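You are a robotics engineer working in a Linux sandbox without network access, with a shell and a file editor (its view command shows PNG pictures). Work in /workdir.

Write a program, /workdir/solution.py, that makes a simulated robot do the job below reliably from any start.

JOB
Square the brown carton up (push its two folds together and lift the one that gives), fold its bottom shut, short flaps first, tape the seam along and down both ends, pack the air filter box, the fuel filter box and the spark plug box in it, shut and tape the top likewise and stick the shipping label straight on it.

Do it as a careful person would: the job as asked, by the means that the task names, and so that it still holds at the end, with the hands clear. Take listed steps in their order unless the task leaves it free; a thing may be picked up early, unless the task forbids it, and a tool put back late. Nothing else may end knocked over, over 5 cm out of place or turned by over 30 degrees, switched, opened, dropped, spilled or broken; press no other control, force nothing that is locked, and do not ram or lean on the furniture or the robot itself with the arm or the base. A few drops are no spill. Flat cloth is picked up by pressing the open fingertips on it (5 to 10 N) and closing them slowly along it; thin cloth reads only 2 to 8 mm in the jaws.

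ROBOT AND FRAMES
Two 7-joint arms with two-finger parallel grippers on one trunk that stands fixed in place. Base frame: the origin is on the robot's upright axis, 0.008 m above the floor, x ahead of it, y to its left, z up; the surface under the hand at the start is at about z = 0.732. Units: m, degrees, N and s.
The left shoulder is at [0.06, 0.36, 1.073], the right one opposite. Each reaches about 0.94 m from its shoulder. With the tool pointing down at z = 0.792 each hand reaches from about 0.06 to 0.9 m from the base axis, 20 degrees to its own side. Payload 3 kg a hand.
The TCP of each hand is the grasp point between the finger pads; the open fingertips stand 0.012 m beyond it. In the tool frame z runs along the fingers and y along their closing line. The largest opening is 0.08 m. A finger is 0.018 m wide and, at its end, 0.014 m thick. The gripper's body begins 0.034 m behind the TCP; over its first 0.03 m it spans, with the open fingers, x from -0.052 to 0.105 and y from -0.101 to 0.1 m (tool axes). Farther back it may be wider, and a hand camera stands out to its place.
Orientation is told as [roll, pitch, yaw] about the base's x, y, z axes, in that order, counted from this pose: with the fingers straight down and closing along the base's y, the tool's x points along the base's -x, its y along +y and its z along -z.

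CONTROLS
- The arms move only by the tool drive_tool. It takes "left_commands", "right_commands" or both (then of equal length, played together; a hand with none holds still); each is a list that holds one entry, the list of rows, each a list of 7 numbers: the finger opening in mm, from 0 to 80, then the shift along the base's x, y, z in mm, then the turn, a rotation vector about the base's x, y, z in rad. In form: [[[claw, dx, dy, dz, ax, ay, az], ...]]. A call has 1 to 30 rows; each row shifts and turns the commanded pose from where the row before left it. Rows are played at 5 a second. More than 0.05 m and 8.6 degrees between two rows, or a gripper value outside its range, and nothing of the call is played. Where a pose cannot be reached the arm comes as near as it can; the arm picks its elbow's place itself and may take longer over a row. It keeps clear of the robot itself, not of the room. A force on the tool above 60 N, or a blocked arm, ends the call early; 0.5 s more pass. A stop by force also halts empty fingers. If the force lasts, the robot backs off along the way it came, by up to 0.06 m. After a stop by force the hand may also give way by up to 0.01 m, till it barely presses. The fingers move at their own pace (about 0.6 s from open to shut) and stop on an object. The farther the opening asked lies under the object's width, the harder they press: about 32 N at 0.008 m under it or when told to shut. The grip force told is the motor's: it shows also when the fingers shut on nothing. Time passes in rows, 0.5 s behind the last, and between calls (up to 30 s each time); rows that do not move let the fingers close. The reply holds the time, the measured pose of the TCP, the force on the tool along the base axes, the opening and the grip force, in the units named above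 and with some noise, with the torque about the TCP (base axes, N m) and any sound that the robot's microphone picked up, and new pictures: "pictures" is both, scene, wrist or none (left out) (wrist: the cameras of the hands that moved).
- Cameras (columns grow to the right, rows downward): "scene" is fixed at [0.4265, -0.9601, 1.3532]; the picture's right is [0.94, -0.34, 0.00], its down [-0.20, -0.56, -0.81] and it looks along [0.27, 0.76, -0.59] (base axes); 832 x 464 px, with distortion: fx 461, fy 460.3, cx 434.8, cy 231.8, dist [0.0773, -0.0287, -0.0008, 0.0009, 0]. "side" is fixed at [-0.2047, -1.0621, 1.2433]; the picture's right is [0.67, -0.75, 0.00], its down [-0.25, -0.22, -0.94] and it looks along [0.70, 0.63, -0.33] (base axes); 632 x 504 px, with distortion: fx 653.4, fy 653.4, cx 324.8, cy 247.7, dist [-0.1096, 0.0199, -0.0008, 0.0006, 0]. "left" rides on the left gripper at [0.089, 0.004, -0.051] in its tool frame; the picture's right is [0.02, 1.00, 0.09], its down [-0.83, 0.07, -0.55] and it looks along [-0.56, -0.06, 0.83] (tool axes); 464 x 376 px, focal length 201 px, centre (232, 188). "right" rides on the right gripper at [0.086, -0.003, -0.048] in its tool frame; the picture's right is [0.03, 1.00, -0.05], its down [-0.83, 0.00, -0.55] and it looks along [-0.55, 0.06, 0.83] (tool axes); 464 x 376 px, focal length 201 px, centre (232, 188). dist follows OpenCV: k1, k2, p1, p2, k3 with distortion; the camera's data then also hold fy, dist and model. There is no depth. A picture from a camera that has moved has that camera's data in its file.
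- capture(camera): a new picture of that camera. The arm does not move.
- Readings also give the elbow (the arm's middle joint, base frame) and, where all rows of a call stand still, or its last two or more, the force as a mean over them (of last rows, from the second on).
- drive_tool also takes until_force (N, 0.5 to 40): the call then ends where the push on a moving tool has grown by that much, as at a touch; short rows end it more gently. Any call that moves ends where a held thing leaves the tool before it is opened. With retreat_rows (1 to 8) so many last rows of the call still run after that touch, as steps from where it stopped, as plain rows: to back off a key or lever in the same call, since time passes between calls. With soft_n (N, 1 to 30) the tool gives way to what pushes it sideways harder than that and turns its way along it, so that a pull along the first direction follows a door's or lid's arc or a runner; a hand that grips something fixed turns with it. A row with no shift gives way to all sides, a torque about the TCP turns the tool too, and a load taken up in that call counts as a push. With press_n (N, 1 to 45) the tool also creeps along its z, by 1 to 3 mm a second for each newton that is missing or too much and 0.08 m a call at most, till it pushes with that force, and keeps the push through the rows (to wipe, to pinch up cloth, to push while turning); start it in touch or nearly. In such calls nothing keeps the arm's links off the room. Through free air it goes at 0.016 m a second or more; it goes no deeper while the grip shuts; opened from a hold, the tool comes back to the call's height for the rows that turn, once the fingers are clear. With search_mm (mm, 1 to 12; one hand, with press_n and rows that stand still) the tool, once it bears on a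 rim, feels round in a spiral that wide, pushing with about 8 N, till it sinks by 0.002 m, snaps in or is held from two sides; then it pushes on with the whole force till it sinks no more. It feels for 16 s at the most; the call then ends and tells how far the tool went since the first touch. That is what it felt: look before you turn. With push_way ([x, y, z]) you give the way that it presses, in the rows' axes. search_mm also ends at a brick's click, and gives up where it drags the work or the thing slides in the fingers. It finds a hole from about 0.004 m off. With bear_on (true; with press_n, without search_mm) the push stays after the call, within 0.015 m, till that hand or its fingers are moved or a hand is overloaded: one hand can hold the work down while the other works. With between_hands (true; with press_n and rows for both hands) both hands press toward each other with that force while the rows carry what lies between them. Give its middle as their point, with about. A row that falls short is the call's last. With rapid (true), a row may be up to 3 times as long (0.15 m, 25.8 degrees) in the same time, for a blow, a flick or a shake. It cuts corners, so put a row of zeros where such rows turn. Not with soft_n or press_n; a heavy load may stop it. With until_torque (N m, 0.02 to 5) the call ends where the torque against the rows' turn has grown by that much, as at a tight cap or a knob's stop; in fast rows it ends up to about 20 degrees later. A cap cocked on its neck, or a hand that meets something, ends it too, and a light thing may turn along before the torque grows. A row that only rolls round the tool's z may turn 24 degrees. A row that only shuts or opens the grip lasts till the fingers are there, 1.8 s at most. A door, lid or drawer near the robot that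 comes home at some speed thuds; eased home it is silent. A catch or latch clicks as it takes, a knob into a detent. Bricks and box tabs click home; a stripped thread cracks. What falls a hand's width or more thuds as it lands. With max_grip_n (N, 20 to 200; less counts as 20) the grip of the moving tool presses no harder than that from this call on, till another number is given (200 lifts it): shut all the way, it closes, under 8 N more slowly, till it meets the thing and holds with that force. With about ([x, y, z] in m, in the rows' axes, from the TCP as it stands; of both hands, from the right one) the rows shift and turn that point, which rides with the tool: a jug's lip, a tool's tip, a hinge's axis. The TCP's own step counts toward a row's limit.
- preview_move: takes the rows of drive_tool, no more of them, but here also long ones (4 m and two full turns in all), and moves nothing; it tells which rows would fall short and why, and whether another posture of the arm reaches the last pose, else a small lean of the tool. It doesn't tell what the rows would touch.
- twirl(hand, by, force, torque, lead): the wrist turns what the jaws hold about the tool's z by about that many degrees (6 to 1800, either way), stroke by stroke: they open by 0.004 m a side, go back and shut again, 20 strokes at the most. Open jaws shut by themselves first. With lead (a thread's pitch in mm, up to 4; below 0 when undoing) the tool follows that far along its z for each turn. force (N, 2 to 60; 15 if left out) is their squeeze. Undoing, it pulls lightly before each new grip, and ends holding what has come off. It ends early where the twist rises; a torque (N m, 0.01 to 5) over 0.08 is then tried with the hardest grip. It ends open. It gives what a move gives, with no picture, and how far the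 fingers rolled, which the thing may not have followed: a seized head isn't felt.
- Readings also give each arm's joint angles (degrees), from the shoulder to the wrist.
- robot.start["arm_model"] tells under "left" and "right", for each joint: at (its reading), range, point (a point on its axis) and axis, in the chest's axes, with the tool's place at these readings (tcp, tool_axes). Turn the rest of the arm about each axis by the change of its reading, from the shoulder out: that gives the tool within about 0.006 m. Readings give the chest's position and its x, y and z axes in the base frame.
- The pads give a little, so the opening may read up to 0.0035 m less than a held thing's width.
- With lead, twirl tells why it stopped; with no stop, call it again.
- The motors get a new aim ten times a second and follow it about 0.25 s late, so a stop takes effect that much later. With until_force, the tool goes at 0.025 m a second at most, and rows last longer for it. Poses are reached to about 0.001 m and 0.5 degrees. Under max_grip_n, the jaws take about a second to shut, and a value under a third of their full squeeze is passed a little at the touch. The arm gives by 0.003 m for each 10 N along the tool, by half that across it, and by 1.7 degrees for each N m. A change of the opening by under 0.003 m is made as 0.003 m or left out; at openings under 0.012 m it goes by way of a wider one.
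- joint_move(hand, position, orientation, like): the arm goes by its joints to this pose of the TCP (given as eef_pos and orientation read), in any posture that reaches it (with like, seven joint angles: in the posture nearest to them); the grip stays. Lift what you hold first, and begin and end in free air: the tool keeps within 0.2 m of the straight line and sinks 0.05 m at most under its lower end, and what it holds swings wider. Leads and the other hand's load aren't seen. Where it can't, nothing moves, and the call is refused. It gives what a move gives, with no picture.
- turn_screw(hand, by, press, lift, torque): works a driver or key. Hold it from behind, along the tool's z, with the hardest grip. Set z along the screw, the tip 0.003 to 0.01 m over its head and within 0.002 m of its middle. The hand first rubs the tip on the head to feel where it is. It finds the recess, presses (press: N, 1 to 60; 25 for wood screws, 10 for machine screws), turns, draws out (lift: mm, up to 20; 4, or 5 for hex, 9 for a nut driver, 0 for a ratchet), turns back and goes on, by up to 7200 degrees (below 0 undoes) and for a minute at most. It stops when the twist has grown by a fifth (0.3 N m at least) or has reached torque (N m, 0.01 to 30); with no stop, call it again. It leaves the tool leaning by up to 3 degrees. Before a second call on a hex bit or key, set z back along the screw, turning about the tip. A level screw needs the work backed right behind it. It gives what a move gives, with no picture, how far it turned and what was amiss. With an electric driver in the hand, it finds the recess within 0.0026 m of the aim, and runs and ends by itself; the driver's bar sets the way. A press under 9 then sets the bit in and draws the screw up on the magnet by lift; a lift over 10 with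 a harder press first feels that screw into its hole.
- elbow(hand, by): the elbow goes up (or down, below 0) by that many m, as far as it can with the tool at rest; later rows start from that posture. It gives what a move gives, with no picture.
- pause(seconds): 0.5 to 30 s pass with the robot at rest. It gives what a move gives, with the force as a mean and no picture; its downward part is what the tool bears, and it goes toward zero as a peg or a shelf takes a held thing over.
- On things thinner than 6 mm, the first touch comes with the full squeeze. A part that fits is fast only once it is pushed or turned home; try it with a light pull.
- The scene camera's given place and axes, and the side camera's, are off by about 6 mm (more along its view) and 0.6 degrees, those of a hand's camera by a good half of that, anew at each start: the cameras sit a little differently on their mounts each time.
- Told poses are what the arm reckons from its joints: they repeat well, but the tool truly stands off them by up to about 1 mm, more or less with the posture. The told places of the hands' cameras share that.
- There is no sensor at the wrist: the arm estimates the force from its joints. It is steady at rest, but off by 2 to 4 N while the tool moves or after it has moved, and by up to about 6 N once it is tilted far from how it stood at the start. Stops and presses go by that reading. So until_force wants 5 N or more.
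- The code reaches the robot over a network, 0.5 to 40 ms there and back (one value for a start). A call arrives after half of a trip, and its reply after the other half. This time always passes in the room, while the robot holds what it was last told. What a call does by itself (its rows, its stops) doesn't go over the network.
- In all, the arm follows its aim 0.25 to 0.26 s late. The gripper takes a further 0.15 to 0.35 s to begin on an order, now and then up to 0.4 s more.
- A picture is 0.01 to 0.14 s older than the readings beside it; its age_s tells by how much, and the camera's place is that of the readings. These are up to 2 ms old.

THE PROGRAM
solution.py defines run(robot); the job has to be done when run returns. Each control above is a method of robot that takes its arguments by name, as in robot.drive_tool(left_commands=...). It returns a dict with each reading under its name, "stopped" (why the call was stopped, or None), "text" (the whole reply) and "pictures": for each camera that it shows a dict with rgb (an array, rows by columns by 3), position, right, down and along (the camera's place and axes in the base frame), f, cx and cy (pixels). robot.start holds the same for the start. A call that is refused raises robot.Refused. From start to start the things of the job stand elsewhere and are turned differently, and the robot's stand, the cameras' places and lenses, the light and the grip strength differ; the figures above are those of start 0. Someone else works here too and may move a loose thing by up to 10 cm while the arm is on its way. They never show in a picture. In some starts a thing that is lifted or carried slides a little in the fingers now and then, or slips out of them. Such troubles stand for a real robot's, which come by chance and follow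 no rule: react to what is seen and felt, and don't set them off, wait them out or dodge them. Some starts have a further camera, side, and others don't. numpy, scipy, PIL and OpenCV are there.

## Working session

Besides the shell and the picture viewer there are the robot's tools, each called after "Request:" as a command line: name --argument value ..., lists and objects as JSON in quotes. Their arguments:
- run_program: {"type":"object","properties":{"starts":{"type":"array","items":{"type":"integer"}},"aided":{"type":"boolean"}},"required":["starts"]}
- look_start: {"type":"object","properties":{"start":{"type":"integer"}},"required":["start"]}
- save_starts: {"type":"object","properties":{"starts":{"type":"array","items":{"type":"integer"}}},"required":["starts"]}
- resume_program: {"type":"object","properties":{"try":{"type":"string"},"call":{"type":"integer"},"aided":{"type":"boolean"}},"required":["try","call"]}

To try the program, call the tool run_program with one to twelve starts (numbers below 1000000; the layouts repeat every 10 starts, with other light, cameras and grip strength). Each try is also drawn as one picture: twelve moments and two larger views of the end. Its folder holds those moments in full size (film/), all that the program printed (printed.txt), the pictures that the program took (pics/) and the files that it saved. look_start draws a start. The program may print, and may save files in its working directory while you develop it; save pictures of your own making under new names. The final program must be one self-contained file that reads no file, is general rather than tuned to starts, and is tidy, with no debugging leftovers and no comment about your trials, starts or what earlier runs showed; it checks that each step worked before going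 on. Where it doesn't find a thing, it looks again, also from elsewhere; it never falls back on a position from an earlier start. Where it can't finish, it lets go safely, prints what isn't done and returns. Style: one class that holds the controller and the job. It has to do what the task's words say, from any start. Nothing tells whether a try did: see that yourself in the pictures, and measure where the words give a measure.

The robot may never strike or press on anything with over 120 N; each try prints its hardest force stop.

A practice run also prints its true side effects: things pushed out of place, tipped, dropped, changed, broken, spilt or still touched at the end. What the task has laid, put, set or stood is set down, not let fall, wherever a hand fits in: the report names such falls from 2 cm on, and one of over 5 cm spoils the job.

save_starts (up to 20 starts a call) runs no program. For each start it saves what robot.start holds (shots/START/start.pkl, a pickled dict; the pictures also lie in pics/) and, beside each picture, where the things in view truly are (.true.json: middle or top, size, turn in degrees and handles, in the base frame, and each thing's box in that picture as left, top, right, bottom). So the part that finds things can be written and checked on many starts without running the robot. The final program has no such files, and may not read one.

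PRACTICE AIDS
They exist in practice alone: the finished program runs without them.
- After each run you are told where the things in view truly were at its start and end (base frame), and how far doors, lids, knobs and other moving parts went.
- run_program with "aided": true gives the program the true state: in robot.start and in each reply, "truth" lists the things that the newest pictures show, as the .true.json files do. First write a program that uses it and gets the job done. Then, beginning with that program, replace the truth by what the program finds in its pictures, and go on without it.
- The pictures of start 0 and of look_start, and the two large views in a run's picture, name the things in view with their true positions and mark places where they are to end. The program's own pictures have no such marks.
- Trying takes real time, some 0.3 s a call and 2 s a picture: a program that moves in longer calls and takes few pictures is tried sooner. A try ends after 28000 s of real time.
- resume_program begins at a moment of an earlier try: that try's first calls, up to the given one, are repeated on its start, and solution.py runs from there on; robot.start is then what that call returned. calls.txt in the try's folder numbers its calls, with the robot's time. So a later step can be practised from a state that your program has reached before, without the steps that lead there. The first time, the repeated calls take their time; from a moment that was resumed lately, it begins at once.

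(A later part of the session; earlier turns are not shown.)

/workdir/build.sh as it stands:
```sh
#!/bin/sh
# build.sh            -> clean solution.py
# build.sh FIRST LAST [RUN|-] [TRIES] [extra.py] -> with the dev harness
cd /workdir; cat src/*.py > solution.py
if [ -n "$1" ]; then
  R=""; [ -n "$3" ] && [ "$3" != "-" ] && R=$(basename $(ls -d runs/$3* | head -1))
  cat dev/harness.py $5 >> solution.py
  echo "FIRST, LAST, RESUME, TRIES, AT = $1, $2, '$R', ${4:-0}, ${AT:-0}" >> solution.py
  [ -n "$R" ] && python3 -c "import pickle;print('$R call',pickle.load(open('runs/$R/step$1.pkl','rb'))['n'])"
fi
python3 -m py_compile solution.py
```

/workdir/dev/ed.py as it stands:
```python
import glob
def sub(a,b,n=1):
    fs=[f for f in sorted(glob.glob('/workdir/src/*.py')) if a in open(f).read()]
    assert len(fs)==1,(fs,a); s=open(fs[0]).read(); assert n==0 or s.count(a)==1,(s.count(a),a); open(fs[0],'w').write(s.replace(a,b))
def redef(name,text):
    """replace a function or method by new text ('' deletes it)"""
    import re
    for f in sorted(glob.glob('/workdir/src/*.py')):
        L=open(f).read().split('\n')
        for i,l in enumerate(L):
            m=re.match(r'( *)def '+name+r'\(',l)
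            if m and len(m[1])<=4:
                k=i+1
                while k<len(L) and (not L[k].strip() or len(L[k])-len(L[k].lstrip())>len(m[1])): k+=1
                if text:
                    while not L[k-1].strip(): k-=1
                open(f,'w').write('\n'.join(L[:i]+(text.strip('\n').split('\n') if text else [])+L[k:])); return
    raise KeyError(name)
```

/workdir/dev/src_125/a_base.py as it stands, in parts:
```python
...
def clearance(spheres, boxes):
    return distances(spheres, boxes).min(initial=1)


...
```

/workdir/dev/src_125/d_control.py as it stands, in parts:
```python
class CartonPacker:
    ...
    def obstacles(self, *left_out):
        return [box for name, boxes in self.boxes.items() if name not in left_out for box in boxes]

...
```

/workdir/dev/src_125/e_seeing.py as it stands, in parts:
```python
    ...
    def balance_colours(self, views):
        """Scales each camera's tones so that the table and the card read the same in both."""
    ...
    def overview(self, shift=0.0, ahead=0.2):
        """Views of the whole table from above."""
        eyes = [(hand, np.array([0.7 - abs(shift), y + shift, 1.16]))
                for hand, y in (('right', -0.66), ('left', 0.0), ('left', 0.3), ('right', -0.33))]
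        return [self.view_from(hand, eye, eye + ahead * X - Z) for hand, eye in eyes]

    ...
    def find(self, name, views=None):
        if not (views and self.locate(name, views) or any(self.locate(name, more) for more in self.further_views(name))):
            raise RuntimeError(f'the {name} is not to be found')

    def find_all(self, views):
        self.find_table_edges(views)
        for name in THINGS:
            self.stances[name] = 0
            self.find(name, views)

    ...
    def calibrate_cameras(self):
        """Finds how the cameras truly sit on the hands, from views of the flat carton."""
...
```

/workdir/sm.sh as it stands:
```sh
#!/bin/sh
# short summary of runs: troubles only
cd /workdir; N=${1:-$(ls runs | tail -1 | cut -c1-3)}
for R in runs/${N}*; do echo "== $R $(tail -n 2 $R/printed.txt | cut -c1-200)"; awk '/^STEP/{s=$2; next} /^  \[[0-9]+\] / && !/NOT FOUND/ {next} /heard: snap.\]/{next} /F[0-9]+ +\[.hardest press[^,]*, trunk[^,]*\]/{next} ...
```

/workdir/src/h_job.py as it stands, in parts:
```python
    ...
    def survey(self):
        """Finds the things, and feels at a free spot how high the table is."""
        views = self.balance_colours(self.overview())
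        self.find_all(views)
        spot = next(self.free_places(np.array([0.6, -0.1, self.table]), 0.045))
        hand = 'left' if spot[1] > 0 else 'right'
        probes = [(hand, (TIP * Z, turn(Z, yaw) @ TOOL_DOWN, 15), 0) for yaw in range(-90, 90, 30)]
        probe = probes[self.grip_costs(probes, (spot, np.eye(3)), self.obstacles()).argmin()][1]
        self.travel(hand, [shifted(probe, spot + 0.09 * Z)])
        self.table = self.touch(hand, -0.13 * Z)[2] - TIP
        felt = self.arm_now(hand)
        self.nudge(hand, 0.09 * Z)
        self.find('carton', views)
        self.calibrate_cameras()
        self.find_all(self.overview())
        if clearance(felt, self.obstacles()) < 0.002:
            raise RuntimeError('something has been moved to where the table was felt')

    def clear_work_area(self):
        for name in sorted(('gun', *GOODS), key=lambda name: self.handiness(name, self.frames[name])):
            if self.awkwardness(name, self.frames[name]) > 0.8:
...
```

Request:
run_program --starts '[138]' --aided true

```text
start 138: the program ran to its end; ended at 167 s after 75 calls; force stops 0; side effects: none; picture: runs/129_start138/film.png
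truly, at the start (base frame, m): brown carton middle [0.662, -0.298, 0.745], turned -68.0 degrees; air filter box middle [0.61, 0.009, 0.763], turned 96.0 degrees; brown carton inside top [0.62, -0.314, 0.822], turned -68.0 degrees; fuel filter box middle [0.884, -0.201, 0.763], turned -73.0 degrees; spark plug box middle [0.716, -0.054, 0.757], turned -37.0 degrees; shipping label middle [0.905, -0.04, 0.819], turned -90.0 degrees; brown carton left bottom flap middle [0.57, -0.297, 0.752], turned to 0.0 degrees (shut 90.0, open 0.0); brown carton front bottom flap middle [0.579, -0.331, 0.745], turned to 0.0 degrees (shut 90.0, open 0.0); brown carton back bottom flap middle [0.634, -0.47, 0.754], turned to 0.0 degrees (shut 90.0, open 0.0); brown carton left wall middle [0.649, -0.265, 0.752], turned to 2.0 degrees (shut 90.0, open 0.0); brown carton right bottom flap middle [0.65, -0.501, 0.748], turned to -0.0 degrees (shut 90.0, open 0.0); brown carton back wall middle [0.717, -0.438, 0.754], turned to 178.0 degrees (shut 90.0, open 0.0); brown carton left top flap middle [0.728, -0.234, 0.752], turned to 0.0 degrees (shut 90.0, open 0.0); brown carton front top flap middle [0.744, -0.266, 0.745], turned to 0.0 degrees (shut 90.0, open 0.0); brown carton back top flap middle [0.799, -0.405, 0.754], turned to 0.0 degrees (shut 90.0, open 0.0); red tape gun middle [0.668, -0.672, 0.772], turned 47.0 degrees
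truly, at the end (base frame, m): brown carton middle [0.662, -0.298, 0.745], turned -68.0 degrees; air filter box middle [0.61, 0.009, 0.763], turned 96.0 degrees; brown carton inside top [0.62, -0.314, 0.822], turned -68.0 degrees; fuel filter box middle [0.884, -0.201, 0.763], turned -73.0 degrees; spark plug box middle [0.716, -0.054, 0.757], turned -37.0 degrees; shipping label middle [0.905, -0.04, 0.819], turned -90.0 degrees; brown carton left wall middle [0.649, -0.265, 0.752], turned to 2.0 degrees (shut 90.0, open 0.0); brown carton left bottom flap middle [0.57, -0.297, 0.752], turned to 0.0 degrees (shut 90.0, open 0.0); brown carton front bottom flap middle [0.579, -0.331, 0.745], turned to 0.0 degrees (shut 90.0, open 0.0); brown carton left top flap middle [0.728, -0.234, 0.752], turned to 0.0 degrees (shut 90.0, open 0.0); brown carton front top flap middle [0.744, -0.266, 0.745], turned to 0.0 degrees (shut 90.0, open 0.0); brown carton back wall middle [0.717, -0.438, 0.754], turned to 178.0 degrees (shut 90.0, open 0.0); brown carton back bottom flap middle [0.634, -0.47, 0.754], turned to 0.0 degrees (shut 90.0, open 0.0); brown carton back top flap middle [0.799, -0.405, 0.754], turned to 0.0 degrees (shut 90.0, open 0.0); brown carton right bottom flap middle [0.65, -0.501, 0.748], turned to -0.0 degrees (shut 90.0, open 0.0); red tape gun middle [0.668, -0.672, 0.772], turned 47.0 degrees
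truly, parts that move: brown carton left bottom flap turns from 90 (shut) to 0 (open) degrees: 0 at the start, 0 to 0 on the way, 0 at the end; brown carton front bottom flap turns from 90 (shut) to 0 (open) degrees: 0 at the start, 0 to 0 on the way, 0 at the end; brown carton back bottom flap turns from 90 (shut) to 0 (open) degrees: 0 at the start, 0 to 0 on the way, 0 at the end; brown carton left wall turns from 90 (shut) to 0 (open) degrees: 2 at the start, 2 to 2 on the way, 2 at the end; brown carton right bottom flap turns from 90 (shut) to 0 (open) degrees: -0 at the start, -0 to -0 on the way, -0 at the end; brown carton back wall turns from 90 (shut) to 0 (open) degrees: 178 at the start, 178 to 178 on the way, 178 at the end; brown carton left top flap turns from 90 (shut) to 0 (open) degrees: 0 at the start, 0 to 0 on the way, 0 at the end; brown carton front top flap turns from 90 (shut) to 0 (open) degrees: 0 at the start, 0 to 0 on the way, 0 at the end
```

```bash
cd /workdir && cat runs/129*/log.txt | cut -c1-170
```

```text
STEP 0 finding the things (call 0, t 0, cpu 0)
  [8] carton v[2, 4, 6, 8] [0.98] [  0.662  -0.299 -68.397] [3.4] true th 2.0 at [-0.4  0.   6.4] yaw -0.1
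  [8] gun v[2, 4, 6, 8] [0.96, 0.37, 0.37, 0.35] [ 0.617 -0.754 46.364] [] true at [ 0.8  1.7 32. ] yaw 0.6
  [8] feeder v[2, 4, 6, 8] [0.98] [ 0.905 -0.039  0.56 ] [] true at [ 0.4 -0.6 78.9] yaw -0.6
  [8] board v[2, 4, 6, 8] [0.91] [ 0.972 -0.358 -4.447] [] 
  [8] spark  v[2, 4, 6, 8] [0.98, 0.52] [  0.713  -0.053 -36.635] [0.96] true at [ 2.9  0.8 17. ] yaw -0.4 scale 0.965 tilt 0
  [8] air fi v[2, 4, 6, 8] [0.94, 0.73, 0.58] [  0.607   0.011 -85.218] [0.96] true at [ 1.7  2.8 23. ] yaw 1.2 scale 0.964 tilt 0
  [8] fuel f v[2, 4, 6, 8] [1.0, 0.77] [  0.885  -0.201 -71.625] [0.94] true at [-0.1 -1.5 23. ] yaw -1.4 scale 0.957 tilt 0
  [13] carton v[2, 4, 6, 8] [0.69, 0.7] [  0.659  -0.3   -67.557] [-7.4] true th 2.0 at [ -0.6   3.2 -21.8] yaw -0.9
  [28] carton v[24] [0.63, 0.63] [  0.655  -0.303 -66.016] [-6.9] true th 2.0 at [ -2.2   8.5 -21.8] yaw -2.5
  [36] carton v[30, 32, 34, 36] [0.79, 0.79] [  0.652  -0.292 -68.202] [0.9] true th 2.0 at [  9.5   6.8 -21.8] yaw -0.3
  [36] gun v[30, 32, 34, 36] [0.69, 0.69, 0.16, 0.25, 0.23] [ 0.607 -0.745 45.42 ] [] true at [  1.3 -11.2   3.8] yaw 1.6
  [36] feeder v[30, 32, 34, 36] [0.82] [ 0.897 -0.034 -0.179] [] true at [ 7.8 -5.9 50.7] yaw 0.2
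  [36] board v[30, 32, 34, 36] [0.85] [ 0.96  -0.353 -5.497] [] 
  [36] spark  v[30, 32, 34, 36] [0.87] [  0.708  -0.046 -37.27 ] [0.94] true at [ 11.   -1.9 -11.2] yaw 0.3 scale 0.965 tilt 0
  [36] air fi v[30, 32, 34, 36] [0.81] [  0.602   0.018 -87.445] [0.95] true at [ 9.3  7.9 -5.2] yaw 3.4 scale 0.964 tilt 0
  [36] fuel f v[30, 32, 34, 36] [0.72, 0.72, 0.38] [  0.876  -0.196 -73.877] [0.93] true at [ 6.9  6.2 -5.2] yaw 0.9 scale 0.957 tilt 0
table 0.7682
survey: injected
  [46] carton v[40, 42, 44, 46] [0.79, 0.79] [  0.652  -0.293 -68.133] [1.] true th 2.0 at [  9.    6.8 -21.8] yaw -0.4
  [46] gun v[40, 42, 44, 46] [0.75, 0.75, 0.2, 0.27, 0.24] [ 0.607 -0.745 45.336] [] true at [  1.2 -11.4   3.8] yaw 1.7
  [46] feeder v[40, 42, 44, 46] [0.88] [ 0.899 -0.034 -0.293] [] true at [ 6.3 -5.5 50.7] yaw 0.3
  [46] board v[40, 42, 44, 46] [0.84] [ 0.961 -0.353 -5.333] [] 
  [46] spark  v[40, 42, 44, 46] [0.86] [  0.708  -0.046 -37.217] [0.92] true at [ 10.9  -1.9 -11.2] yaw 0.2 scale 0.965 tilt 0
  [46] air fi v[40, 42, 44, 46] [0.8, 0.78, 0.64, 0.43] [  0.602   0.02  -87.243] [0.92] true at [11.4  7.6 -5.2] yaw 3.2 scale 0.964 tilt 0
  [46] fuel f v[40, 42, 44, 46] [0.7, 0.72, 0.38] [  0.876  -0.196 -74.657] [0.93] true at [ 7.   6.1 -5.2] yaw 1.7 scale 0.957 tilt 0
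  [52] carton v[40, 42, 44, 46] [0.63, 0.63] [  0.652  -0.296 -67.503] [10.3] true th 2.0 at [6.4 7.9 2.1] yaw -1.0
  [67] carton v[63] [0.57, 0.58] [  0.656  -0.296 -69.366] [12.4] true th 2.0 at [4.1 4.6 2.1] yaw 0.9
  [75] carton v[69, 71, 73, 75] [0.88] [  0.662  -0.297 -68.364] [3.4] true th 2.0 at [ 1.4 -0.4  2.1] yaw -0.1
  [75] gun v[69, 71, 73, 75] [0.95] [ 0.616 -0.751 46.241] [] true at [-0.6 -0.3 27.7] yaw 0.8
  [75] feeder v[69, 71, 73, 75] [0.95] [ 0.906 -0.038  0.65 ] [] true at [-0.8 -1.6 74.6] yaw -0.7
  [75] board v[69, 71, 73, 75] [0.92] [ 0.971 -0.356 -4.554] [] 
  [75] spark  v[69, 71, 73, 75] [1.0] [  0.715  -0.053 -36.45 ] [0.95] true at [ 0.8 -0.3 12.7] yaw -0.5 scale 0.965 tilt 0
  [75] air fi v[69, 71, 73, 75] [0.93] [  0.61    0.009 -84.444] [0.95] true at [ 0.1  0.4 18.7] yaw 0.4 scale 0.964 tilt 0
  [75] fuel f v[69, 71, 73, 75] [0.95] [  0.885  -0.199 -72.323] [0.95] true at [ 1.6 -1.7 18.7] yaw -0.7 scale 0.957 tilt 0
table 0.7443
END (call 75, t 167, cpu 34)
```

```bash
cd /workdir && python3 - <<'EOF'
exec(open('dev/ed.py').read())
sub("""        self.find('carton', views)
        self.calibrate_cameras()
        self.find_all(self.overview())
        if clearance(felt, self.obstacles()) < 0.002:
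            raise RuntimeError('something has been moved to where the table was felt')
""", """        self.find_all(self.overview())
        if clearance(felt, self.obstacles()) < 0.002:
            raise RuntimeError('something has been moved to where the table was felt')
        self.calibrate_cameras()
        self.find_all(self.overview())
""")
sub("""        views = self.balance_colours(self.overview())
        self.find_all(views)
        spot =""", """        self.find_all(self.balance_colours(self.overview()))
        spot =""")
EOF
./build.sh 0 23 - 4; rm -rf dev/src_130; cp -r src dev/src_130; df -h /workdir | tail -1
```

```text
/dev/vda        252G   19G   63G  24% /
```

Request:
run_program --starts '[140,141,142,143,144,145,146,147,148,149]' --aided true

```text
start 140: the program ran to its end; ended at 1512 s after 746 calls; force stops 0; side effects: none; picture: runs/130_start140/film.png
truly, at the start (base frame, m): brown carton middle [0.659, -0.336, 0.734], turned -97.0 degrees; air filter box middle [0.63, -0.121, 0.751], turned -107.0 degrees; brown carton inside top [0.615, -0.33, 0.81], turned -97.0 degrees; fuel filter box middle [0.738, -0.162, 0.751], turned 170.0 degrees; spark plug box middle [0.693, 0.0, 0.745], turned 77.0 degrees; shipping label middle [0.796, -0.023, 0.807], turned -119.0 degrees; brown carton back bottom flap middle [0.552, -0.473, 0.743], turned to 0.0 degrees (shut 90.0, open 0.0); brown carton front bottom flap middle [0.571, -0.324, 0.734], turned to 0.0 degrees (shut 90.0, open 0.0); brown carton right bottom flap middle [0.552, -0.508, 0.736], turned to -0.0 degrees (shut 90.0, open 0.0); brown carton left bottom flap middle [0.58, -0.29, 0.74], turned to 0.0 degrees (shut 90.0, open 0.0); brown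 carton back wall middle [0.641, -0.484, 0.743], turned to 178.0 degrees (shut 90.0, open 0.0); brown carton right wall middle [0.636, -0.519, 0.736], turned to 2.0 degrees (shut 90.0, open 0.0); brown carton left wall middle [0.664, -0.301, 0.74], turned to 2.0 degrees (shut 90.0, open 0.0); label feeder middle [0.819, -0.035, 0.769], turned -119.0 degrees; brown carton back top flap middle [0.729, -0.495, 0.743], turned to 0.0 degrees (shut 90.0, open 0.0); brown carton right top flap middle [0.72, -0.53, 0.736], turned to -0.0 degrees (shut 90.0, open 0.0)
truly, at the end (base frame, m): brown carton middle [0.628, -0.234, 0.784], turned 176.0 degrees; air filter box middle [0.637, -0.173, 0.754], turned -93.0 degrees; brown carton inside top [0.633, -0.157, 0.74], turned 176.0 degrees; fuel filter box middle [0.641, -0.143, 0.792], turned -94.0 degrees; spark plug box middle [0.581, -0.135, 0.752], turned 85.0 degrees; shipping label middle [0.631, -0.13, 0.837], turned -94.0 degrees; brown carton front top flap middle [0.631, -0.195, 0.835], turned to 90.3 degrees (shut 90.0, open 0.0); brown carton right top flap middle [0.558, -0.151, 0.831], turned to 90.8 degrees (shut 90.0, open 0.0); brown carton right wall middle [0.52, -0.15, 0.784], turned to 88.7 degrees (shut 90.0, open 0.0); brown carton back top flap middle [0.632, -0.118, 0.835], turned to 90.4 degrees (shut 90.0, open 0.0); brown carton right bottom flap middle [0.558, -0.151, 0.737], turned to 89.7 degrees (shut 90.0, open 0.0); brown carton left top flap middle [0.705, -0.162, 0.83], turned to 92.3 degrees (shut 90.0, open 0.0); brown carton front bottom flap middle [0.631, -0.195, 0.734], turned to 90.0 degrees (shut 90.0, open 0.0)
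truly, parts that move: brown carton back bottom flap turns from 90 (shut) to 0 (open) degrees: 0 at the start, -87.4 to 90.4 on the way, 90 at the end; brown carton front bottom flap turns from 90 (shut) to 0 (open) degrees: 0 at the start, -88.9 to 90.4 on the way, 90 at the end; brown carton right bottom flap turns from 90 (shut) to 0 (open) degrees: -0 at the start, -0 to 151.6 on the way, 89.7 at the end; brown carton left bottom flap turns from 90 (shut) to 0 (open) degrees: 0 at the start, 0 to 151.7 on the way, 89.7 at the end; brown carton back wall turns from 90 (shut) to 0 (open) degrees: 178 at the start, 45 to 178 on the way, 91.3 at the end; brown carton right wall turns from 90 (shut) to 0 (open) degrees: 2 at the start, 2 to 135 on the way, 88.7 at the end; brown carton left wall turns from 90 (shut) to 0 (open) degrees: 2 at the start, 2 to 135 on the way, 88.7 at the end; brown carton back top flap turns from 90 (shut) to 0 (open) degrees: 0 at the start, -86.1 to 90.4 on the way, 90.4 at the end

start 141: the program ran to its end; ended at 1357 s after 637 calls; force stops 0; side effects: none; picture: runs/130_start141/film.png
truly, at the start (base frame, m): brown carton middle [0.755, -0.373, 0.745], turned -107.0 degrees; air filter box middle [0.618, -0.2, 0.762], turned 130.0 degrees; brown carton inside top [0.712, -0.359, 0.822], turned -107.0 degrees; fuel filter box middle [0.798, -0.079, 0.762], turned -23.0 degrees; spark plug box middle [0.736, -0.163, 0.757], turned -96.0 degrees; shipping label middle [0.918, -0.122, 0.819], turned -97.0 degrees; brown carton back bottom flap middle [0.626, -0.489, 0.754], turned to 0.0 degrees (shut 90.0, open 0.0); brown carton right bottom flap middle [0.619, -0.524, 0.748], turned to -0.0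 degrees (shut 90.0, open 0.0); brown carton back wall middle [0.71, -0.516, 0.754], turned to 178.0 degrees (shut 90.0, open 0.0); brown carton front bottom flap middle [0.67, -0.346, 0.745], turned to 0.0 degrees (shut 90.0, open 0.0); brown carton right wall middle [0.7, -0.55, 0.748], turned to 2.0 degrees (shut 90.0, open 0.0); brown carton left bottom flap middle [0.684, -0.314, 0.752], turned to 0.0 degrees (shut 90.0, open 0.0); brown carton left wall middle [0.766, -0.339, 0.752], turned to 2.0 degrees (shut 90.0, open 0.0); brown carton back top flap middle [0.795, -0.542, 0.754], turned to 0.0 degrees (shut 90.0, open 0.0); brown carton right top flap middle [0.781, -0.575, 0.748], turned to -0.0 degrees (shut 90.0, open 0.0); red tape gun middle [0.675, -0.723, 0.773], turned 14.0 degrees
truly, at the end (base frame, m): brown carton middle [0.673, -0.014, 0.796], turned 174.0 degrees; air filter box middle [0.683, 0.047, 0.766], turned 84.0 degrees; brown carton inside top [0.681, 0.062, 0.751], turned 174.0 degrees; fuel filter box middle [0.684, 0.047, 0.803], turned -96.0 degrees; spark plug box middle [0.626, 0.053, 0.764], turned -96.0 degrees; shipping label middle [0.681, 0.088, 0.848], turned -97.0 degrees; brown carton right top flap middle [0.606, 0.071, 0.842], turned to 91.9 degrees (shut 90.0, open 0.0); brown carton right wall middle [0.568, 0.075, 0.796], turned to 88.4 degrees (shut 90.0, open 0.0); brown carton back top flap middle [0.681, 0.101, 0.846], turned to 90.4 degrees (shut 90.0, open 0.0); brown carton back wall middle [0.686, 0.139, 0.796], turned to 91.6 degrees (shut 90.0, open 0.0)
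truly, parts that move: brown carton back bottom flap turns from 90 (shut) to 0 (open) degrees: 0 at the start, -87.3 to 90.4 on the way, 90 at the end; brown carton right bottom flap turns from 90 (shut) to 0 (open) degrees: -0 at the start, -0.3 to 151.7 on the way, 89.7 at the end; brown carton back wall turns from 90 (shut) to 0 (open) degrees: 178 at the start, 45 to 178 on the way, 91.6 at the end; brown carton front bottom flap turns from 90 (shut) to 0 (open) degrees: 0 at the start, -88.3 to 90.4 on the way, 90 at the end; brown carton right wall turns from 90 (shut) to 0 (open) degrees: 2 at the start, 2 to 135 on the way, 88.4 at the end; brown carton left bottom flap turns from 90 (shut) to 0 (open) degrees: 0 at the start, 0 to 150.1 on the way, 89.7 at the end; brown carton left wall turns from 90 (shut) to 0 (open) degrees: 2 at the start, 2 to 135 on the way, 88.4 at the end; brown carton back top flap turns from 90 (shut) to 0 (open) degrees: 0 at the start, -87.1 to 90.4 on the way, 90.4 at the end

start 142: the program ran to its end; ended at 1315 s after 617 calls; force stops 0; side effects: none; picture: runs/130_start142/film.png
truly, at the start (base frame, m): brown carton middle [0.738, -0.039, 0.744], turned -107.0 degrees; air filter box middle [0.62, 0.221, 0.761], turned 145.0 degrees; brown carton inside top [0.695, -0.026, 0.821], turned -107.0 degrees; fuel filter box middle [0.765, 0.164, 0.761], turned 137.0 degrees; spark plug box middle [0.752, 0.316, 0.756], turned 100.0 degrees; shipping label middle [0.933, 0.18, 0.817], turned -78.0 degrees; brown carton back bottom flap middle [0.609, -0.156, 0.753], turned to 0.0 degrees (shut 90.0, open 0.0); brown carton right bottom flap middle [0.603, -0.191, 0.747], turned to -0.0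 degrees (shut 90.0, open 0.0); brown carton back wall middle [0.694, -0.182, 0.753], turned to 178.0 degrees (shut 90.0, open 0.0); brown carton right wall middle [0.684, -0.216, 0.747], turned to 2.0 degrees (shut 90.0, open 0.0); brown carton front bottom flap middle [0.653, -0.013, 0.744], turned to 0.0 degrees (shut 90.0, open 0.0); brown carton left bottom flap middle [0.667, 0.02, 0.751], turned to 0.0 degrees (shut 90.0, open 0.0); brown carton left wall middle [0.748, -0.005, 0.751], turned to 2.0 degrees (shut 90.0, open 0.0); brown carton back top flap middle [0.779, -0.208, 0.753], turned to 0.0 degrees (shut 90.0, open 0.0); brown carton right top flap middle [0.765, -0.24, 0.747], turned to -0.0 degrees (shut 90.0, open 0.0); brown carton front top flap middle [0.823, -0.064, 0.744], turned to 0.0 degrees (shut 90.0, open 0.0)
truly, at the end (base frame, m): brown carton middle [0.665, -0.099, 0.795], turned 168.0 degrees; air filter box middle [0.682, -0.039, 0.765], turned -102.0 degrees; brown carton inside top [0.681, -0.024, 0.75], turned 168.0 degrees; fuel filter box middle [0.682, -0.041, 0.803], turned 78.0 degrees; spark plug box middle [0.623, -0.027, 0.763], turned -101.0 degrees; shipping label middle [0.68, 0.002, 0.847], turned -102.0 degrees
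truly, parts that move: brown carton back bottom flap turns from 90 (shut) to 0 (open) degrees: 0 at the start, -87.4 to 90.4 on the way, 90 at the end; brown carton right bottom flap turns from 90 (shut) to 0 (open) degrees: -0 at the start, -0 to 152 on the way, 89.7 at the end; brown carton back wall turns from 90 (shut) to 0 (open) degrees: 178 at the start, 45 to 178 on the way, 91.6 at the end; brown carton right wall turns from 90 (shut) to 0 (open) degrees: 2 at the start, 2 to 135 on the way, 88.4 at the end; brown carton front bottom flap turns from 90 (shut) to 0 (open) degrees: 0 at the start, -87.5 to 90.4 on the way, 90 at the end; brown carton left bottom flap turns from 90 (shut) to 0 (open) degrees: 0 at the start, 0 to 150.7 on the way, 89.7 at the end; brown carton left wall turns from 90 (shut) to 0 (open) degrees: 2 at the start, 2 to 135 on the way, 88.4 at the end; brown carton back top flap turns from 90 (shut) to 0 (open) degrees: 0 at the start, -87 to 90.4 on the way, 90.4 at the end

start 143: the program ran to its end; ended at 1424 s after 661 calls; force stops 0; side effects: air filter box broken; picture: runs/130_start143/film.png
truly, at the start (base frame, m): brown carton middle [0.74, 0.001, 0.749], turned -104.0 degrees; air filter box middle [0.659, 0.206, 0.767], turned -112.0 degrees; brown carton inside top [0.696, 0.012, 0.825], turned -104.0 degrees; fuel filter box middle [0.793, 0.19, 0.767], turned 109.0 degrees; spark plug box middle [0.747, 0.299, 0.761], turned 175.0 degrees; shipping label middle [0.91, 0.198, 0.822], turned -93.0 degrees; brown carton back bottom flap middle [0.618, -0.123, 0.758], turned to 0.0 degrees (shut 90.0, open 0.0); brown carton right bottom flap middle [0.613, -0.158, 0.751], turned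 to -0.0 degrees (shut 90.0, open 0.0); brown carton left bottom flap middle [0.665, 0.056, 0.755], turned to 0.0 degrees (shut 90.0, open 0.0); brown carton front bottom flap middle [0.653, 0.022, 0.749], turned to 0.0 degrees (shut 90.0, open 0.0); brown carton back wall middle [0.704, -0.144, 0.758], turned to 178.0 degrees (shut 90.0, open 0.0); brown carton right wall middle [0.696, -0.179, 0.751], turned to 2.0 degrees (shut 90.0, open 0.0); brown carton left wall middle [0.748, 0.036, 0.755], turned to 2.0 degrees (shut 90.0, open 0.0)
truly, at the end (base frame, m): brown carton middle [0.657, -0.165, 0.799], turned 167.0 degrees; air filter box middle [0.677, -0.105, 0.771], turned 77.0 degrees; brown carton inside top [0.675, -0.09, 0.755], turned 167.0 degrees; fuel filter box middle [0.677, -0.108, 0.811], turned 77.0 degrees; spark plug box middle [0.615, -0.091, 0.768], turned 74.0 degrees; shipping label middle [0.679, -0.063, 0.852], turned -104.0 degrees; brown carton front top flap middle [0.666, -0.128, 0.85], turned to 90.3 degrees (shut 90.0, open 0.0); brown carton right top flap middle [0.602, -0.073, 0.846], turned to 90.0 degrees (shut 90.0, open 0.0); brown carton right wall middle [0.565, -0.064, 0.799], turned to 89.2 degrees (shut 90.0, open 0.0)
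truly, parts that move: brown carton back bottom flap turns from 90 (shut) to 0 (open) degrees: 0 at the start, -87.3 to 90.4 on the way, 90 at the end; brown carton right bottom flap turns from 90 (shut) to 0 (open) degrees: -0 at the start, -0 to 148.2 on the way, 89.7 at the end; brown carton left bottom flap turns from 90 (shut) to 0 (open) degrees: 0 at the start, 0 to 153.1 on the way, 90.1 at the end; brown carton front bottom flap turns from 90 (shut) to 0 (open) degrees: 0 at the start, -89.1 to 90.5 on the way, 90 at the end; brown carton back wall turns from 90 (shut) to 0 (open) degrees: 178 at the start, 45 to 178 on the way, 90.8 at the end; brown carton right wall turns from 90 (shut) to 0 (open) degrees: 2 at the start, 2 to 135 on the way, 89.2 at the end; brown carton left wall turns from 90 (shut) to 0 (open) degrees: 2 at the start, 2 to 135 on the way, 89.2 at the end; brown carton left top flap turns from 90 (shut) to 0 (open) degrees: 0 at the start, -1.5 to 149.2 on the way, 90.6 at the end

start 144: the program ran to its end; ended at 1631 s after 810 calls; force stops 0; side effects: none; picture: runs/130_start144/film.png
truly, at the start (base frame, m): brown carton middle [0.715, -0.127, 0.746], turned -93.0 degrees; air filter box middle [0.621, 0.074, 0.764], turned 13.0 degrees; brown carton inside top [0.671, -0.124, 0.823], turned -93.0 degrees; fuel filter box middle [0.771, 0.091, 0.764], turned -116.0 degrees; spark plug box middle [0.753, 0.312, 0.758], turned -92.0 degrees; shipping label middle [0.873, 0.174, 0.82], turned -87.0 degrees; brown carton back bottom flap middle [0.619, -0.272, 0.755], turned to 0.0 degrees (shut 90.0, open 0.0); brown carton front bottom flap middle [0.627, -0.122, 0.746], turned to 0.0 degrees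 (shut 90.0, open 0.0); brown carton right bottom flap middle [0.621, -0.307, 0.749], turned to -0.0 degrees (shut 90.0, open 0.0); brown carton left bottom flap middle [0.633, -0.087, 0.753], turned to 0.0 degrees (shut 90.0, open 0.0); brown carton back wall middle [0.707, -0.277, 0.755], turned to 178.0 degrees (shut 90.0, open 0.0); brown carton right wall middle [0.705, -0.312, 0.749], turned to 2.0 degrees (shut 90.0, open 0.0); brown carton left wall middle [0.717, -0.092, 0.753], turned to 2.0 degrees (shut 90.0, open 0.0); brown carton back top flap middle [0.796, -0.281, 0.755], turned to 0.0 degrees (shut 90.0, open 0.0); label feeder middle [0.899, 0.175, 0.782], turned -87.0 degrees; brown carton right top flap middle [0.79, -0.316, 0.749], turned to -0.0 degrees (shut 90.0, open 0.0)
truly, at the end (base frame, m): brown carton middle [0.654, -0.083, 0.797], turned 167.0 degrees; air filter box middle [0.671, -0.024, 0.768], turned 77.0 degrees; brown carton inside top [0.672, -0.008, 0.752], turned 167.0 degrees; fuel filter box middle [0.673, -0.023, 0.807], turned 78.0 degrees; spark plug box middle [0.614, -0.01, 0.765], turned -103.0 degrees; shipping label middle [0.672, 0.019, 0.849], turned -103.0 degrees
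truly, parts that move: brown carton back bottom flap turns from 90 (shut) to 0 (open) degrees: 0 at the start, -88.3 to 90.4 on the way, 90 at the end; brown carton front bottom flap turns from 90 (shut) to 0 (open) degrees: 0 at the start, -87.7 to 90.4 on the way, 90 at the end; brown carton right bottom flap turns from 90 (shut) to 0 (open) degrees: -0 at the start, -0 to 147.4 on the way, 89.7 at the end; brown carton left bottom flap turns from 90 (shut) to 0 (open) degrees: 0 at the start, 0 to 154.5 on the way, 90.9 at the end; brown carton back wall turns from 90 (shut) to 0 (open) degrees: 178 at the start, 45.4 to 178 on the way, 92.5 at the end; brown carton right wall turns from 90 (shut) to 0 (open) degrees: 2 at the start, 2 to 134.6 on the way, 87.5 at the end; brown carton left wall turns from 90 (shut) to 0 (open) degrees: 2 at the start, 2 to 134.6 on the way, 87.5 at the end; brown carton back top flap turns from 90 (shut) to 0 (open) degrees: 0 at the start, -87.4 to 90.4 on the way, 90.4 at the end

start 145: the program ran to its end; ended at 1402 s after 660 calls; force stops 0; side effects: none; picture: runs/130_start145/film.png
truly, at the start (base frame, m): brown carton middle [0.7, -0.161, 0.742], turned -59.0 degrees; air filter box middle [0.595, 0.088, 0.761], turned 113.0 degrees; brown carton inside top [0.662, -0.184, 0.818], turned -59.0 degrees; fuel filter box middle [0.834, 0.032, 0.761], turned 166.0 degrees; spark plug box middle [0.685, 0.201, 0.755], turned -113.0 degrees; shipping label middle [0.905, 0.224, 0.815], turned -95.0 degrees; brown carton front bottom flap middle [0.624, -0.207, 0.742], turned to 0.0 degrees (shut 90.0, open 0.0); brown carton left bottom flap middle [0.609, -0.174, 0.748], turned to 0.0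 degrees (shut 90.0, open 0.0); brown carton back bottom flap middle [0.701, -0.335, 0.751], turned to 0.0 degrees (shut 90.0, open 0.0); brown carton right bottom flap middle [0.723, -0.363, 0.744], turned to -0.0 degrees (shut 90.0, open 0.0); brown carton left wall middle [0.682, -0.131, 0.748], turned to 2.0 degrees (shut 90.0, open 0.0); brown carton back wall middle [0.777, -0.289, 0.751], turned to 178.0 degrees (shut 90.0, open 0.0); brown carton right wall middle [0.796, -0.319, 0.744], turned to 2.0 degrees (shut 90.0, open 0.0); brown carton left top flap middle [0.755, -0.087, 0.748], turned to 0.0 degrees (shut 90.0, open 0.0); brown carton front top flap middle [0.776, -0.115, 0.742], turned to 0.0 degrees (shut 90.0, open 0.0); brown carton back top flap middle [0.853, -0.243, 0.751], turned to 0.0 degrees (shut 90.0, open 0.0)
truly, at the end (base frame, m): brown carton middle [0.662, -0.09, 0.792], turned 166.0 degrees; air filter box middle [0.681, -0.027, 0.766], turned -104.0 degrees; brown carton inside top [0.681, -0.016, 0.748], turned 166.0 degrees; fuel filter box middle [0.681, -0.031, 0.809], turned 76.0 degrees; spark plug box middle [0.618, -0.016, 0.762], turned 77.0 degrees; shipping label middle [0.683, 0.008, 0.845], turned -104.0 degrees
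truly, parts that move: brown carton front bottom flap turns from 90 (shut) to 0 (open) degrees: 0 at the start, -87.6 to 90.5 on the way, 90 at the end; brown carton left bottom flap turns from 90 (shut) to 0 (open) degrees: 0 at the start, 0 to 154.2 on the way, 89.7 at the end; brown carton back bottom flap turns from 90 (shut) to 0 (open) degrees: 0 at the start, -87.8 to 90.4 on the way, 90 at the end; brown carton right bottom flap turns from 90 (shut) to 0 (open) degrees: -0 at the start, -0 to 149.7 on the way, 89.7 at the end; brown carton left wall turns from 90 (shut) to 0 (open) degrees: 2 at the start, 2 to 134.5 on the way, 88.5 at the end; brown carton back wall turns from 90 (shut) to 0 (open) degrees: 178 at the start, 45.5 to 178 on the way, 91.5 at the end; brown carton right wall turns from 90 (shut) to 0 (open) degrees: 2 at the start, 2 to 134.5 on the way, 88.5 at the end; brown carton left top flap turns from 90 (shut) to 0 (open) degrees: 0 at the start, -2.3 to 149.4 on the way, 90.7 at the end

start 146: the program ran to its end; ended at 1276 s after 587 calls; force stops 0; side effects: none; picture: runs/130_start146/film.png
truly, at the start (base frame, m): brown carton middle [0.703, -0.138, 0.747], turned -86.0 degrees; air filter box middle [0.68, 0.252, 0.765], turned 167.0 degrees; brown carton inside top [0.658, -0.141, 0.824], turned -86.0 degrees; fuel filter box middle [0.796, 0.106, 0.765], turned 158.0 degrees; spark plug box middle [0.667, 0.14, 0.759], turned 64.0 degrees; shipping label middle [0.857, 0.215, 0.821], turned -112.0 degrees; brown carton back bottom flap middle [0.625, -0.294, 0.756], turned to 0.0 degrees (shut 90.0, open 0.0); brown carton right bottom flap middle [0.632, -0.328, 0.75], turned to -0.0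 degrees (shut 90.0, open 0.0); brown carton front bottom flap middle [0.614, -0.144, 0.747], turned to 0.0 degrees (shut 90.0, open 0.0); brown carton left bottom flap middle [0.616, -0.109, 0.754], turned to 0.0 degrees (shut 90.0, open 0.0); brown carton back wall middle [0.714, -0.287, 0.756], turned to 178.0 degrees (shut 90.0, open 0.0); brown carton right wall middle [0.716, -0.322, 0.75], turned to 2.0 degrees (shut 90.0, open 0.0); brown carton left wall middle [0.7, -0.103, 0.754], turned to 2.0 degrees (shut 90.0, open 0.0); label feeder middle [0.881, 0.205, 0.783], turned -112.0 degrees; brown carton back top flap middle [0.802, -0.281, 0.756], turned to 0.0 degrees (shut 90.0, open 0.0); brown carton right top flap middle [0.801, -0.316, 0.75], turned to -0.0 degrees (shut 90.0, open 0.0)
truly, at the end (base frame, m): brown carton middle [0.649, -0.148, 0.798], turned 168.0 degrees; air filter box middle [0.666, -0.088, 0.769], turned 79.0 degrees; brown carton inside top [0.665, -0.073, 0.753], turned 168.0 degrees; fuel filter box middle [0.667, -0.088, 0.808], turned 78.0 degrees; spark plug box middle [0.604, -0.076, 0.766], turned 82.0 degrees; shipping label middle [0.667, -0.047, 0.85], turned -102.0 degrees; brown carton front top flap middle [0.657, -0.11, 0.848], turned to 90.3 degrees (shut 90.0, open 0.0); brown carton right top flap middle [0.591, -0.055, 0.845], turned to 90.0 degrees (shut 90.0, open 0.0)
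truly, parts that move: brown carton back bottom flap turns from 90 (shut) to 0 (open) degrees: 0 at the start, -86.9 to 90.4 on the way, 90 at the end; brown carton right bottom flap turns from 90 (shut) to 0 (open) degrees: -0 at the start, -0 to 151.1 on the way, 89.7 at the end; brown carton front bottom flap turns from 90 (shut) to 0 (open) degrees: 0 at the start, -87.8 to 90.4 on the way, 90 at the end; brown carton left bottom flap turns from 90 (shut) to 0 (open) degrees: 0 at the start, 0 to 149.6 on the way, 89.7 at the end; brown carton back wall turns from 90 (shut) to 0 (open) degrees: 178 at the start, 45 to 178 on the way, 91.7 at the end; brown carton right wall turns from 90 (shut) to 0 (open) degrees: 2 at the start, 2 to 135 on the way, 88.3 at the end; brown carton left wall turns from 90 (shut) to 0 (open) degrees: 2 at the start, 2 to 135 on the way, 88.3 at the end; brown carton back top flap turns from 90 (shut) to 0 (open) degrees: 0 at the start, -86 to 90.3 on the way, 90.3 at the end

start 147: the program ran to its end; ended at 1402 s after 689 calls; force stops 0; side effects: none; picture: runs/130_start147/film.png
truly, at the start (base frame, m): brown carton middle [0.726, -0.034, 0.739], turned -82.0 degrees; air filter box middle [0.591, 0.195, 0.759], turned 64.0 degrees; brown carton inside top [0.682, -0.04, 0.816], turned -82.0 degrees; fuel filter box middle [0.64, 0.332, 0.759], turned 108.0 degrees; spark plug box middle [0.894, 0.14, 0.752], turned 132.0 degrees; shipping label middle [0.85, 0.282, 0.812], turned -80.0 degrees; brown carton back bottom flap middle [0.659, -0.195, 0.748], turned to 0.0 degrees (shut 90.0, open 0.0); label feeder middle [0.875, 0.287, 0.775], turned -80.0 degrees; brown carton right bottom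 flap middle [0.668, -0.229, 0.742], turned to -0.0 degrees (shut 90.0, open 0.0); brown carton back wall middle [0.747, -0.182, 0.748], turned to 178.0 degrees (shut 90.0, open 0.0); brown carton right wall middle [0.752, -0.217, 0.742], turned to 2.0 degrees (shut 90.0, open 0.0); brown carton front bottom flap middle [0.638, -0.047, 0.739], turned to 0.0 degrees (shut 90.0, open 0.0); brown carton left bottom flap middle [0.637, -0.011, 0.746], turned to 0.0 degrees (shut 90.0, open 0.0); brown carton left wall middle [0.721, 0.001, 0.746], turned to 2.0 degrees (shut 90.0, open 0.0); brown carton back top flap middle [0.835, -0.17, 0.748], turned to 0.0 degrees (shut 90.0, open 0.0); brown carton right top flap middle [0.836, -0.205, 0.742], turned to -0.0 degrees (shut 90.0, open 0.0)
truly, at the end (base frame, m): brown carton middle [0.647, -0.061, 0.79], turned 171.0 degrees; air filter box middle [0.662, 0.003, 0.762], turned -98.0 degrees; brown carton inside top [0.659, 0.014, 0.745], turned 171.0 degrees; fuel filter box middle [0.663, -0.002, 0.805], turned -99.0 degrees; spark plug box middle [0.608, 0.005, 0.759], turned 83.0 degrees; shipping label middle [0.66, 0.038, 0.842], turned -99.0 degrees
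truly, parts that move: brown carton back bottom flap turns from 90 (shut) to 0 (open) degrees: 0 at the start, -87.8 to 90.4 on the way, 90 at the end; brown carton right bottom flap turns from 90 (shut) to 0 (open) degrees: -0 at the start, -0 to 149.1 on the way, 89.7 at the end; brown carton back wall turns from 90 (shut) to 0 (open) degrees: 178 at the start, 45 to 178 on the way, 91.1 at the end; brown carton right wall turns from 90 (shut) to 0 (open) degrees: 2 at the start, 2 to 135 on the way, 88.9 at the end; brown carton front bottom flap turns from 90 (shut) to 0 (open) degrees: 0 at the start, -87.6 to 90.4 on the way, 90 at the end; brown carton left bottom flap turns from 90 (shut) to 0 (open) degrees: 0 at the start, 0 to 153.8 on the way, 89.9 at the end; brown carton left wall turns from 90 (shut) to 0 (open) degrees: 2 at the start, 2 to 135 on the way, 88.9 at the end; brown carton back top flap turns from 90 (shut) to 0 (open) degrees: 0 at the start, -87.1 to 90.5 on the way, 90.5 at the end

start 148: the program ran to its end; ended at 1360 s after 643 calls; force stops 0; side effects: none; picture: runs/130_start148/film.png
truly, at the start (base frame, m): brown carton middle [0.662, -0.298, 0.745], turned -68.0 degrees; air filter box middle [0.61, 0.009, 0.763], turned 96.0 degrees; brown carton inside top [0.62, -0.314, 0.822], turned -68.0 degrees; fuel filter box middle [0.884, -0.201, 0.763], turned -73.0 degrees; spark plug box middle [0.716, -0.054, 0.757], turned -37.0 degrees; shipping label middle [0.905, -0.04, 0.819], turned -90.0 degrees; brown carton front bottom flap middle [0.579, -0.331, 0.745], turned to 0.0 degrees (shut 90.0, open 0.0); brown carton back bottom flap middle [0.634, -0.47, 0.754], turned to 0.0 degrees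 (shut 90.0, open 0.0); brown carton left bottom flap middle [0.57, -0.297, 0.752], turned to 0.0 degrees (shut 90.0, open 0.0); brown carton right bottom flap middle [0.65, -0.501, 0.748], turned to -0.0 degrees (shut 90.0, open 0.0); brown carton back wall middle [0.717, -0.438, 0.754], turned to 178.0 degrees (shut 90.0, open 0.0); brown carton left wall middle [0.649, -0.265, 0.752], turned to 2.0 degrees (shut 90.0, open 0.0); brown carton right wall middle [0.729, -0.47, 0.748], turned to 2.0 degrees (shut 90.0, open 0.0); red tape gun middle [0.668, -0.672, 0.772], turned 47.0 degrees; brown carton left top flap middle [0.728, -0.234, 0.752], turned to 0.0 degrees (shut 90.0, open 0.0); brown carton front top flap middle [0.744, -0.266, 0.745], turned to 0.0 degrees (shut 90.0, open 0.0)
truly, at the end (base frame, m): brown carton middle [0.607, -0.25, 0.796], turned 167.0 degrees; air filter box middle [0.624, -0.191, 0.766], turned -103.0 degrees; brown carton inside top [0.625, -0.175, 0.751], turned 167.0 degrees; fuel filter box middle [0.634, -0.162, 0.805], turned -103.0 degrees; spark plug box middle [0.565, -0.177, 0.764], turned -105.0 degrees; shipping label middle [0.628, -0.15, 0.848], turned -103.0 degrees; brown carton front top flap middle [0.616, -0.213, 0.846], turned to 90.3 degrees (shut 90.0, open 0.0); brown carton right top flap middle [0.551, -0.157, 0.84], turned to 93.3 degrees (shut 90.0, open 0.0); brown carton right wall middle [0.514, -0.15, 0.796], turned to 88.3 degrees (shut 90.0, open 0.0); brown carton back top flap middle [0.629, -0.136, 0.846], turned to 90.4 degrees (shut 90.0, open 0.0); brown carton left top flap middle [0.694, -0.192, 0.842], turned to 90.8 degrees (shut 90.0, open 0.0); brown carton front bottom flap middle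 [0.616, -0.213, 0.745], turned to 90.0 degrees (shut 90.0, open 0.0); red tape gun middle [0.673, -0.671, 0.772], turned 46.0 degrees; brown carton left wall middle [0.732, -0.199, 0.796], turned to 88.3 degrees (shut 90.0, open 0.0); brown carton left bottom flap middle [0.694, -0.192, 0.749], turned to 89.7 degrees (shut 90.0, open 0.0); brown carton back wall middle [0.638, -0.099, 0.796], turned to 91.7 degrees (shut 90.0, open 0.0)
truly, parts that move: brown carton front bottom flap turns from 90 (shut) to 0 (open) degrees: 0 at the start, -88.7 to 90.4 on the way, 90 at the end; brown carton back bottom flap turns from 90 (shut) to 0 (open) degrees: 0 at the start, -87.4 to 90.4 on the way, 90 at the end; brown carton left bottom flap turns from 90 (shut) to 0 (open) degrees: 0 at the start, 0 to 151.1 on the way, 89.7 at the end; brown carton right bottom flap turns from 90 (shut) to 0 (open) degrees: -0 at the start, -0 to 150 on the way, 89.7 at the end; brown carton back wall turns from 90 (shut) to 0 (open) degrees: 178 at the start, 45 to 178 on the way, 91.7 at the end; brown carton left wall turns from 90 (shut) to 0 (open) degrees: 2 at the start, 2 to 135 on the way, 88.3 at the end; brown carton right wall turns from 90 (shut) to 0 (open) degrees: 2 at the start, 2 to 135 on the way, 88.3 at the end; brown carton left top flap turns from 90 (shut) to 0 (open) degrees: 0 at the start, -1.4 to 146 on the way, 90.8 at the end

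start 149: the program ran to its end; ended at 1391 s after 651 calls; force stops 0; side effects: none; picture: runs/130_start149/film.png
truly, at the start (base frame, m): brown carton middle [0.72, -0.077, 0.74], turned -84.0 degrees; air filter box middle [0.787, 0.089, 0.76], turned 13.0 degrees; brown carton inside top [0.676, -0.082, 0.817], turned -84.0 degrees; fuel filter box middle [0.902, 0.119, 0.76], turned -57.0 degrees; spark plug box middle [0.595, 0.175, 0.753], turned 97.0 degrees; shipping label middle [0.841, 0.239, 0.813], turned -88.0 degrees; brown carton back bottom flap middle [0.647, -0.235, 0.749], turned to 0.0 degrees (shut 90.0, open 0.0); brown carton front bottom flap middle [0.632, -0.086, 0.74], turned to 0.0 degrees (shut 90.0, open 0.0); brown carton left bottom flap middle [0.632, -0.051, 0.746], turned to 0.0 degrees (shut 90.0, open 0.0); brown carton right bottom flap middle [0.655, -0.27, 0.743], turned to -0.0 degrees (shut 90.0, open 0.0); brown carton back wall middle [0.736, -0.226, 0.749], turned to 178.0 degrees (shut 90.0, open 0.0); brown carton left wall middle [0.717, -0.042, 0.746], turned to 2.0 degrees (shut 90.0, open 0.0); brown carton right wall middle [0.739, -0.262, 0.743], turned to 2.0 degrees (shut 90.0, open 0.0); label feeder middle [0.867, 0.24, 0.776], turned -88.0 degrees; brown carton left top flap middle [0.801, -0.034, 0.746], turned to 0.0 degrees (shut 90.0, open 0.0); brown carton back top flap middle [0.824, -0.217, 0.749], turned to 0.0 degrees (shut 90.0, open 0.0)
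truly, at the end (base frame, m): brown carton middle [0.655, -0.126, 0.791], turned 171.0 degrees; air filter box middle [0.67, -0.063, 0.763], turned -99.0 degrees; brown carton inside top [0.667, -0.05, 0.746], turned 171.0 degrees; fuel filter box middle [0.672, -0.066, 0.806], turned 81.0 degrees; spark plug box middle [0.604, -0.056, 0.76], turned -94.0 degrees; shipping label middle [0.668, -0.026, 0.843], turned -99.0 degrees; brown carton front top flap middle [0.661, -0.088, 0.841], turned to 90.4 degrees (shut 90.0, open 0.0)
truly, parts that move: brown carton back bottom flap turns from 90 (shut) to 0 (open) degrees: 0 at the start, -88.6 to 90.4 on the way, 90 at the end; brown carton front bottom flap turns from 90 (shut) to 0 (open) degrees: 0 at the start, -88.3 to 90.5 on the way, 90 at the end; brown carton left bottom flap turns from 90 (shut) to 0 (open) degrees: 0 at the start, 0 to 151.8 on the way, 89.7 at the end; brown carton right bottom flap turns from 90 (shut) to 0 (open) degrees: -0 at the start, -0 to 150.2 on the way, 89.7 at the end; brown carton back wall turns from 90 (shut) to 0 (open) degrees: 178 at the start, 45 to 178 on the way, 90.8 at the end; brown carton left wall turns from 90 (shut) to 0 (open) degrees: 2 at the start, 2 to 135 on the way, 89.2 at the end; brown carton right wall turns from 90 (shut) to 0 (open) degrees: 2 at the start, 2 to 135 on the way, 89.2 at the end; brown carton left top flap turns from 90 (shut) to 0 (open) degrees: 0 at the start, -2 to 155 on the way, 94.3 at the end
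```

```bash
cd /workdir; ./sm.sh 130 | grep -v elbow
```

```text
== runs/130_start140 
14: [523] drive_tool F3 stopped in row 11 (right hand): the held thing left the tool; the commanded pose is now the measured one ['heard: thud']
14:pack: it slipped out of the fingers
22:END (call 746, t 1512, cpu 54)
== runs/130_start141 
22:END (call 637, t 1357, cpu 36)
== runs/130_start142 
22:END (call 617, t 1315, cpu 36)
== runs/130_start143 
1:clear_away: the fingers met something over the air filter box
12: [433] spark v[433] [0.48, 0.52, 0.45] NOT FOUND
13: [459] drive_tool F2 ['heard: crack']
22:END (call 661, t 1424, cpu 66)
== runs/130_start144 
9: [243] drive_tool F6 stopped in row 30 (right hand): the held thing left the tool; the commanded pose is now the measured one ['heard: thud']
9:fetch_gun: it slipped out of the fingers
9: [292] drive_tool F4 stopped in row 9 (right hand): the held thing left the tool; the commanded pose is now the measured one []
9:fetch_gun: it slipped out of the fingers
9: [300] gun v[297, 300] [0.01] NOT FOUND
9:fetch_gun: the carton has been moved
13: [548] drive_tool F2 stopped in row 4 (left hand): the held thing left the tool; the commanded pose is now the measured one []
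13:pack: it slipped out of the fingers
14: [603] drive_tool F2 stopped in row 4 (left hand): the held thing left the tool; the commanded pose is now the measured one []
14:pack: it slipped out of the fingers
22:END (call 810, t 1631, cpu 66)
== runs/130_start145 
22:END (call 660, t 1402, cpu 37)
== runs/130_start146 
22:END (call 587, t 1276, cpu 39)
== runs/130_start147 
22:END (call 689, t 1402, cpu 44)
== runs/130_start148 
12: [407] spark v[407] [0.48, 0.48] NOT FOUND
22:END (call 643, t 1360, cpu 39)
== runs/130_start149 
1: [79] air fi v[79] [0.0] NOT FOUND
22:END (call 651, t 1391, cpu 40)
```

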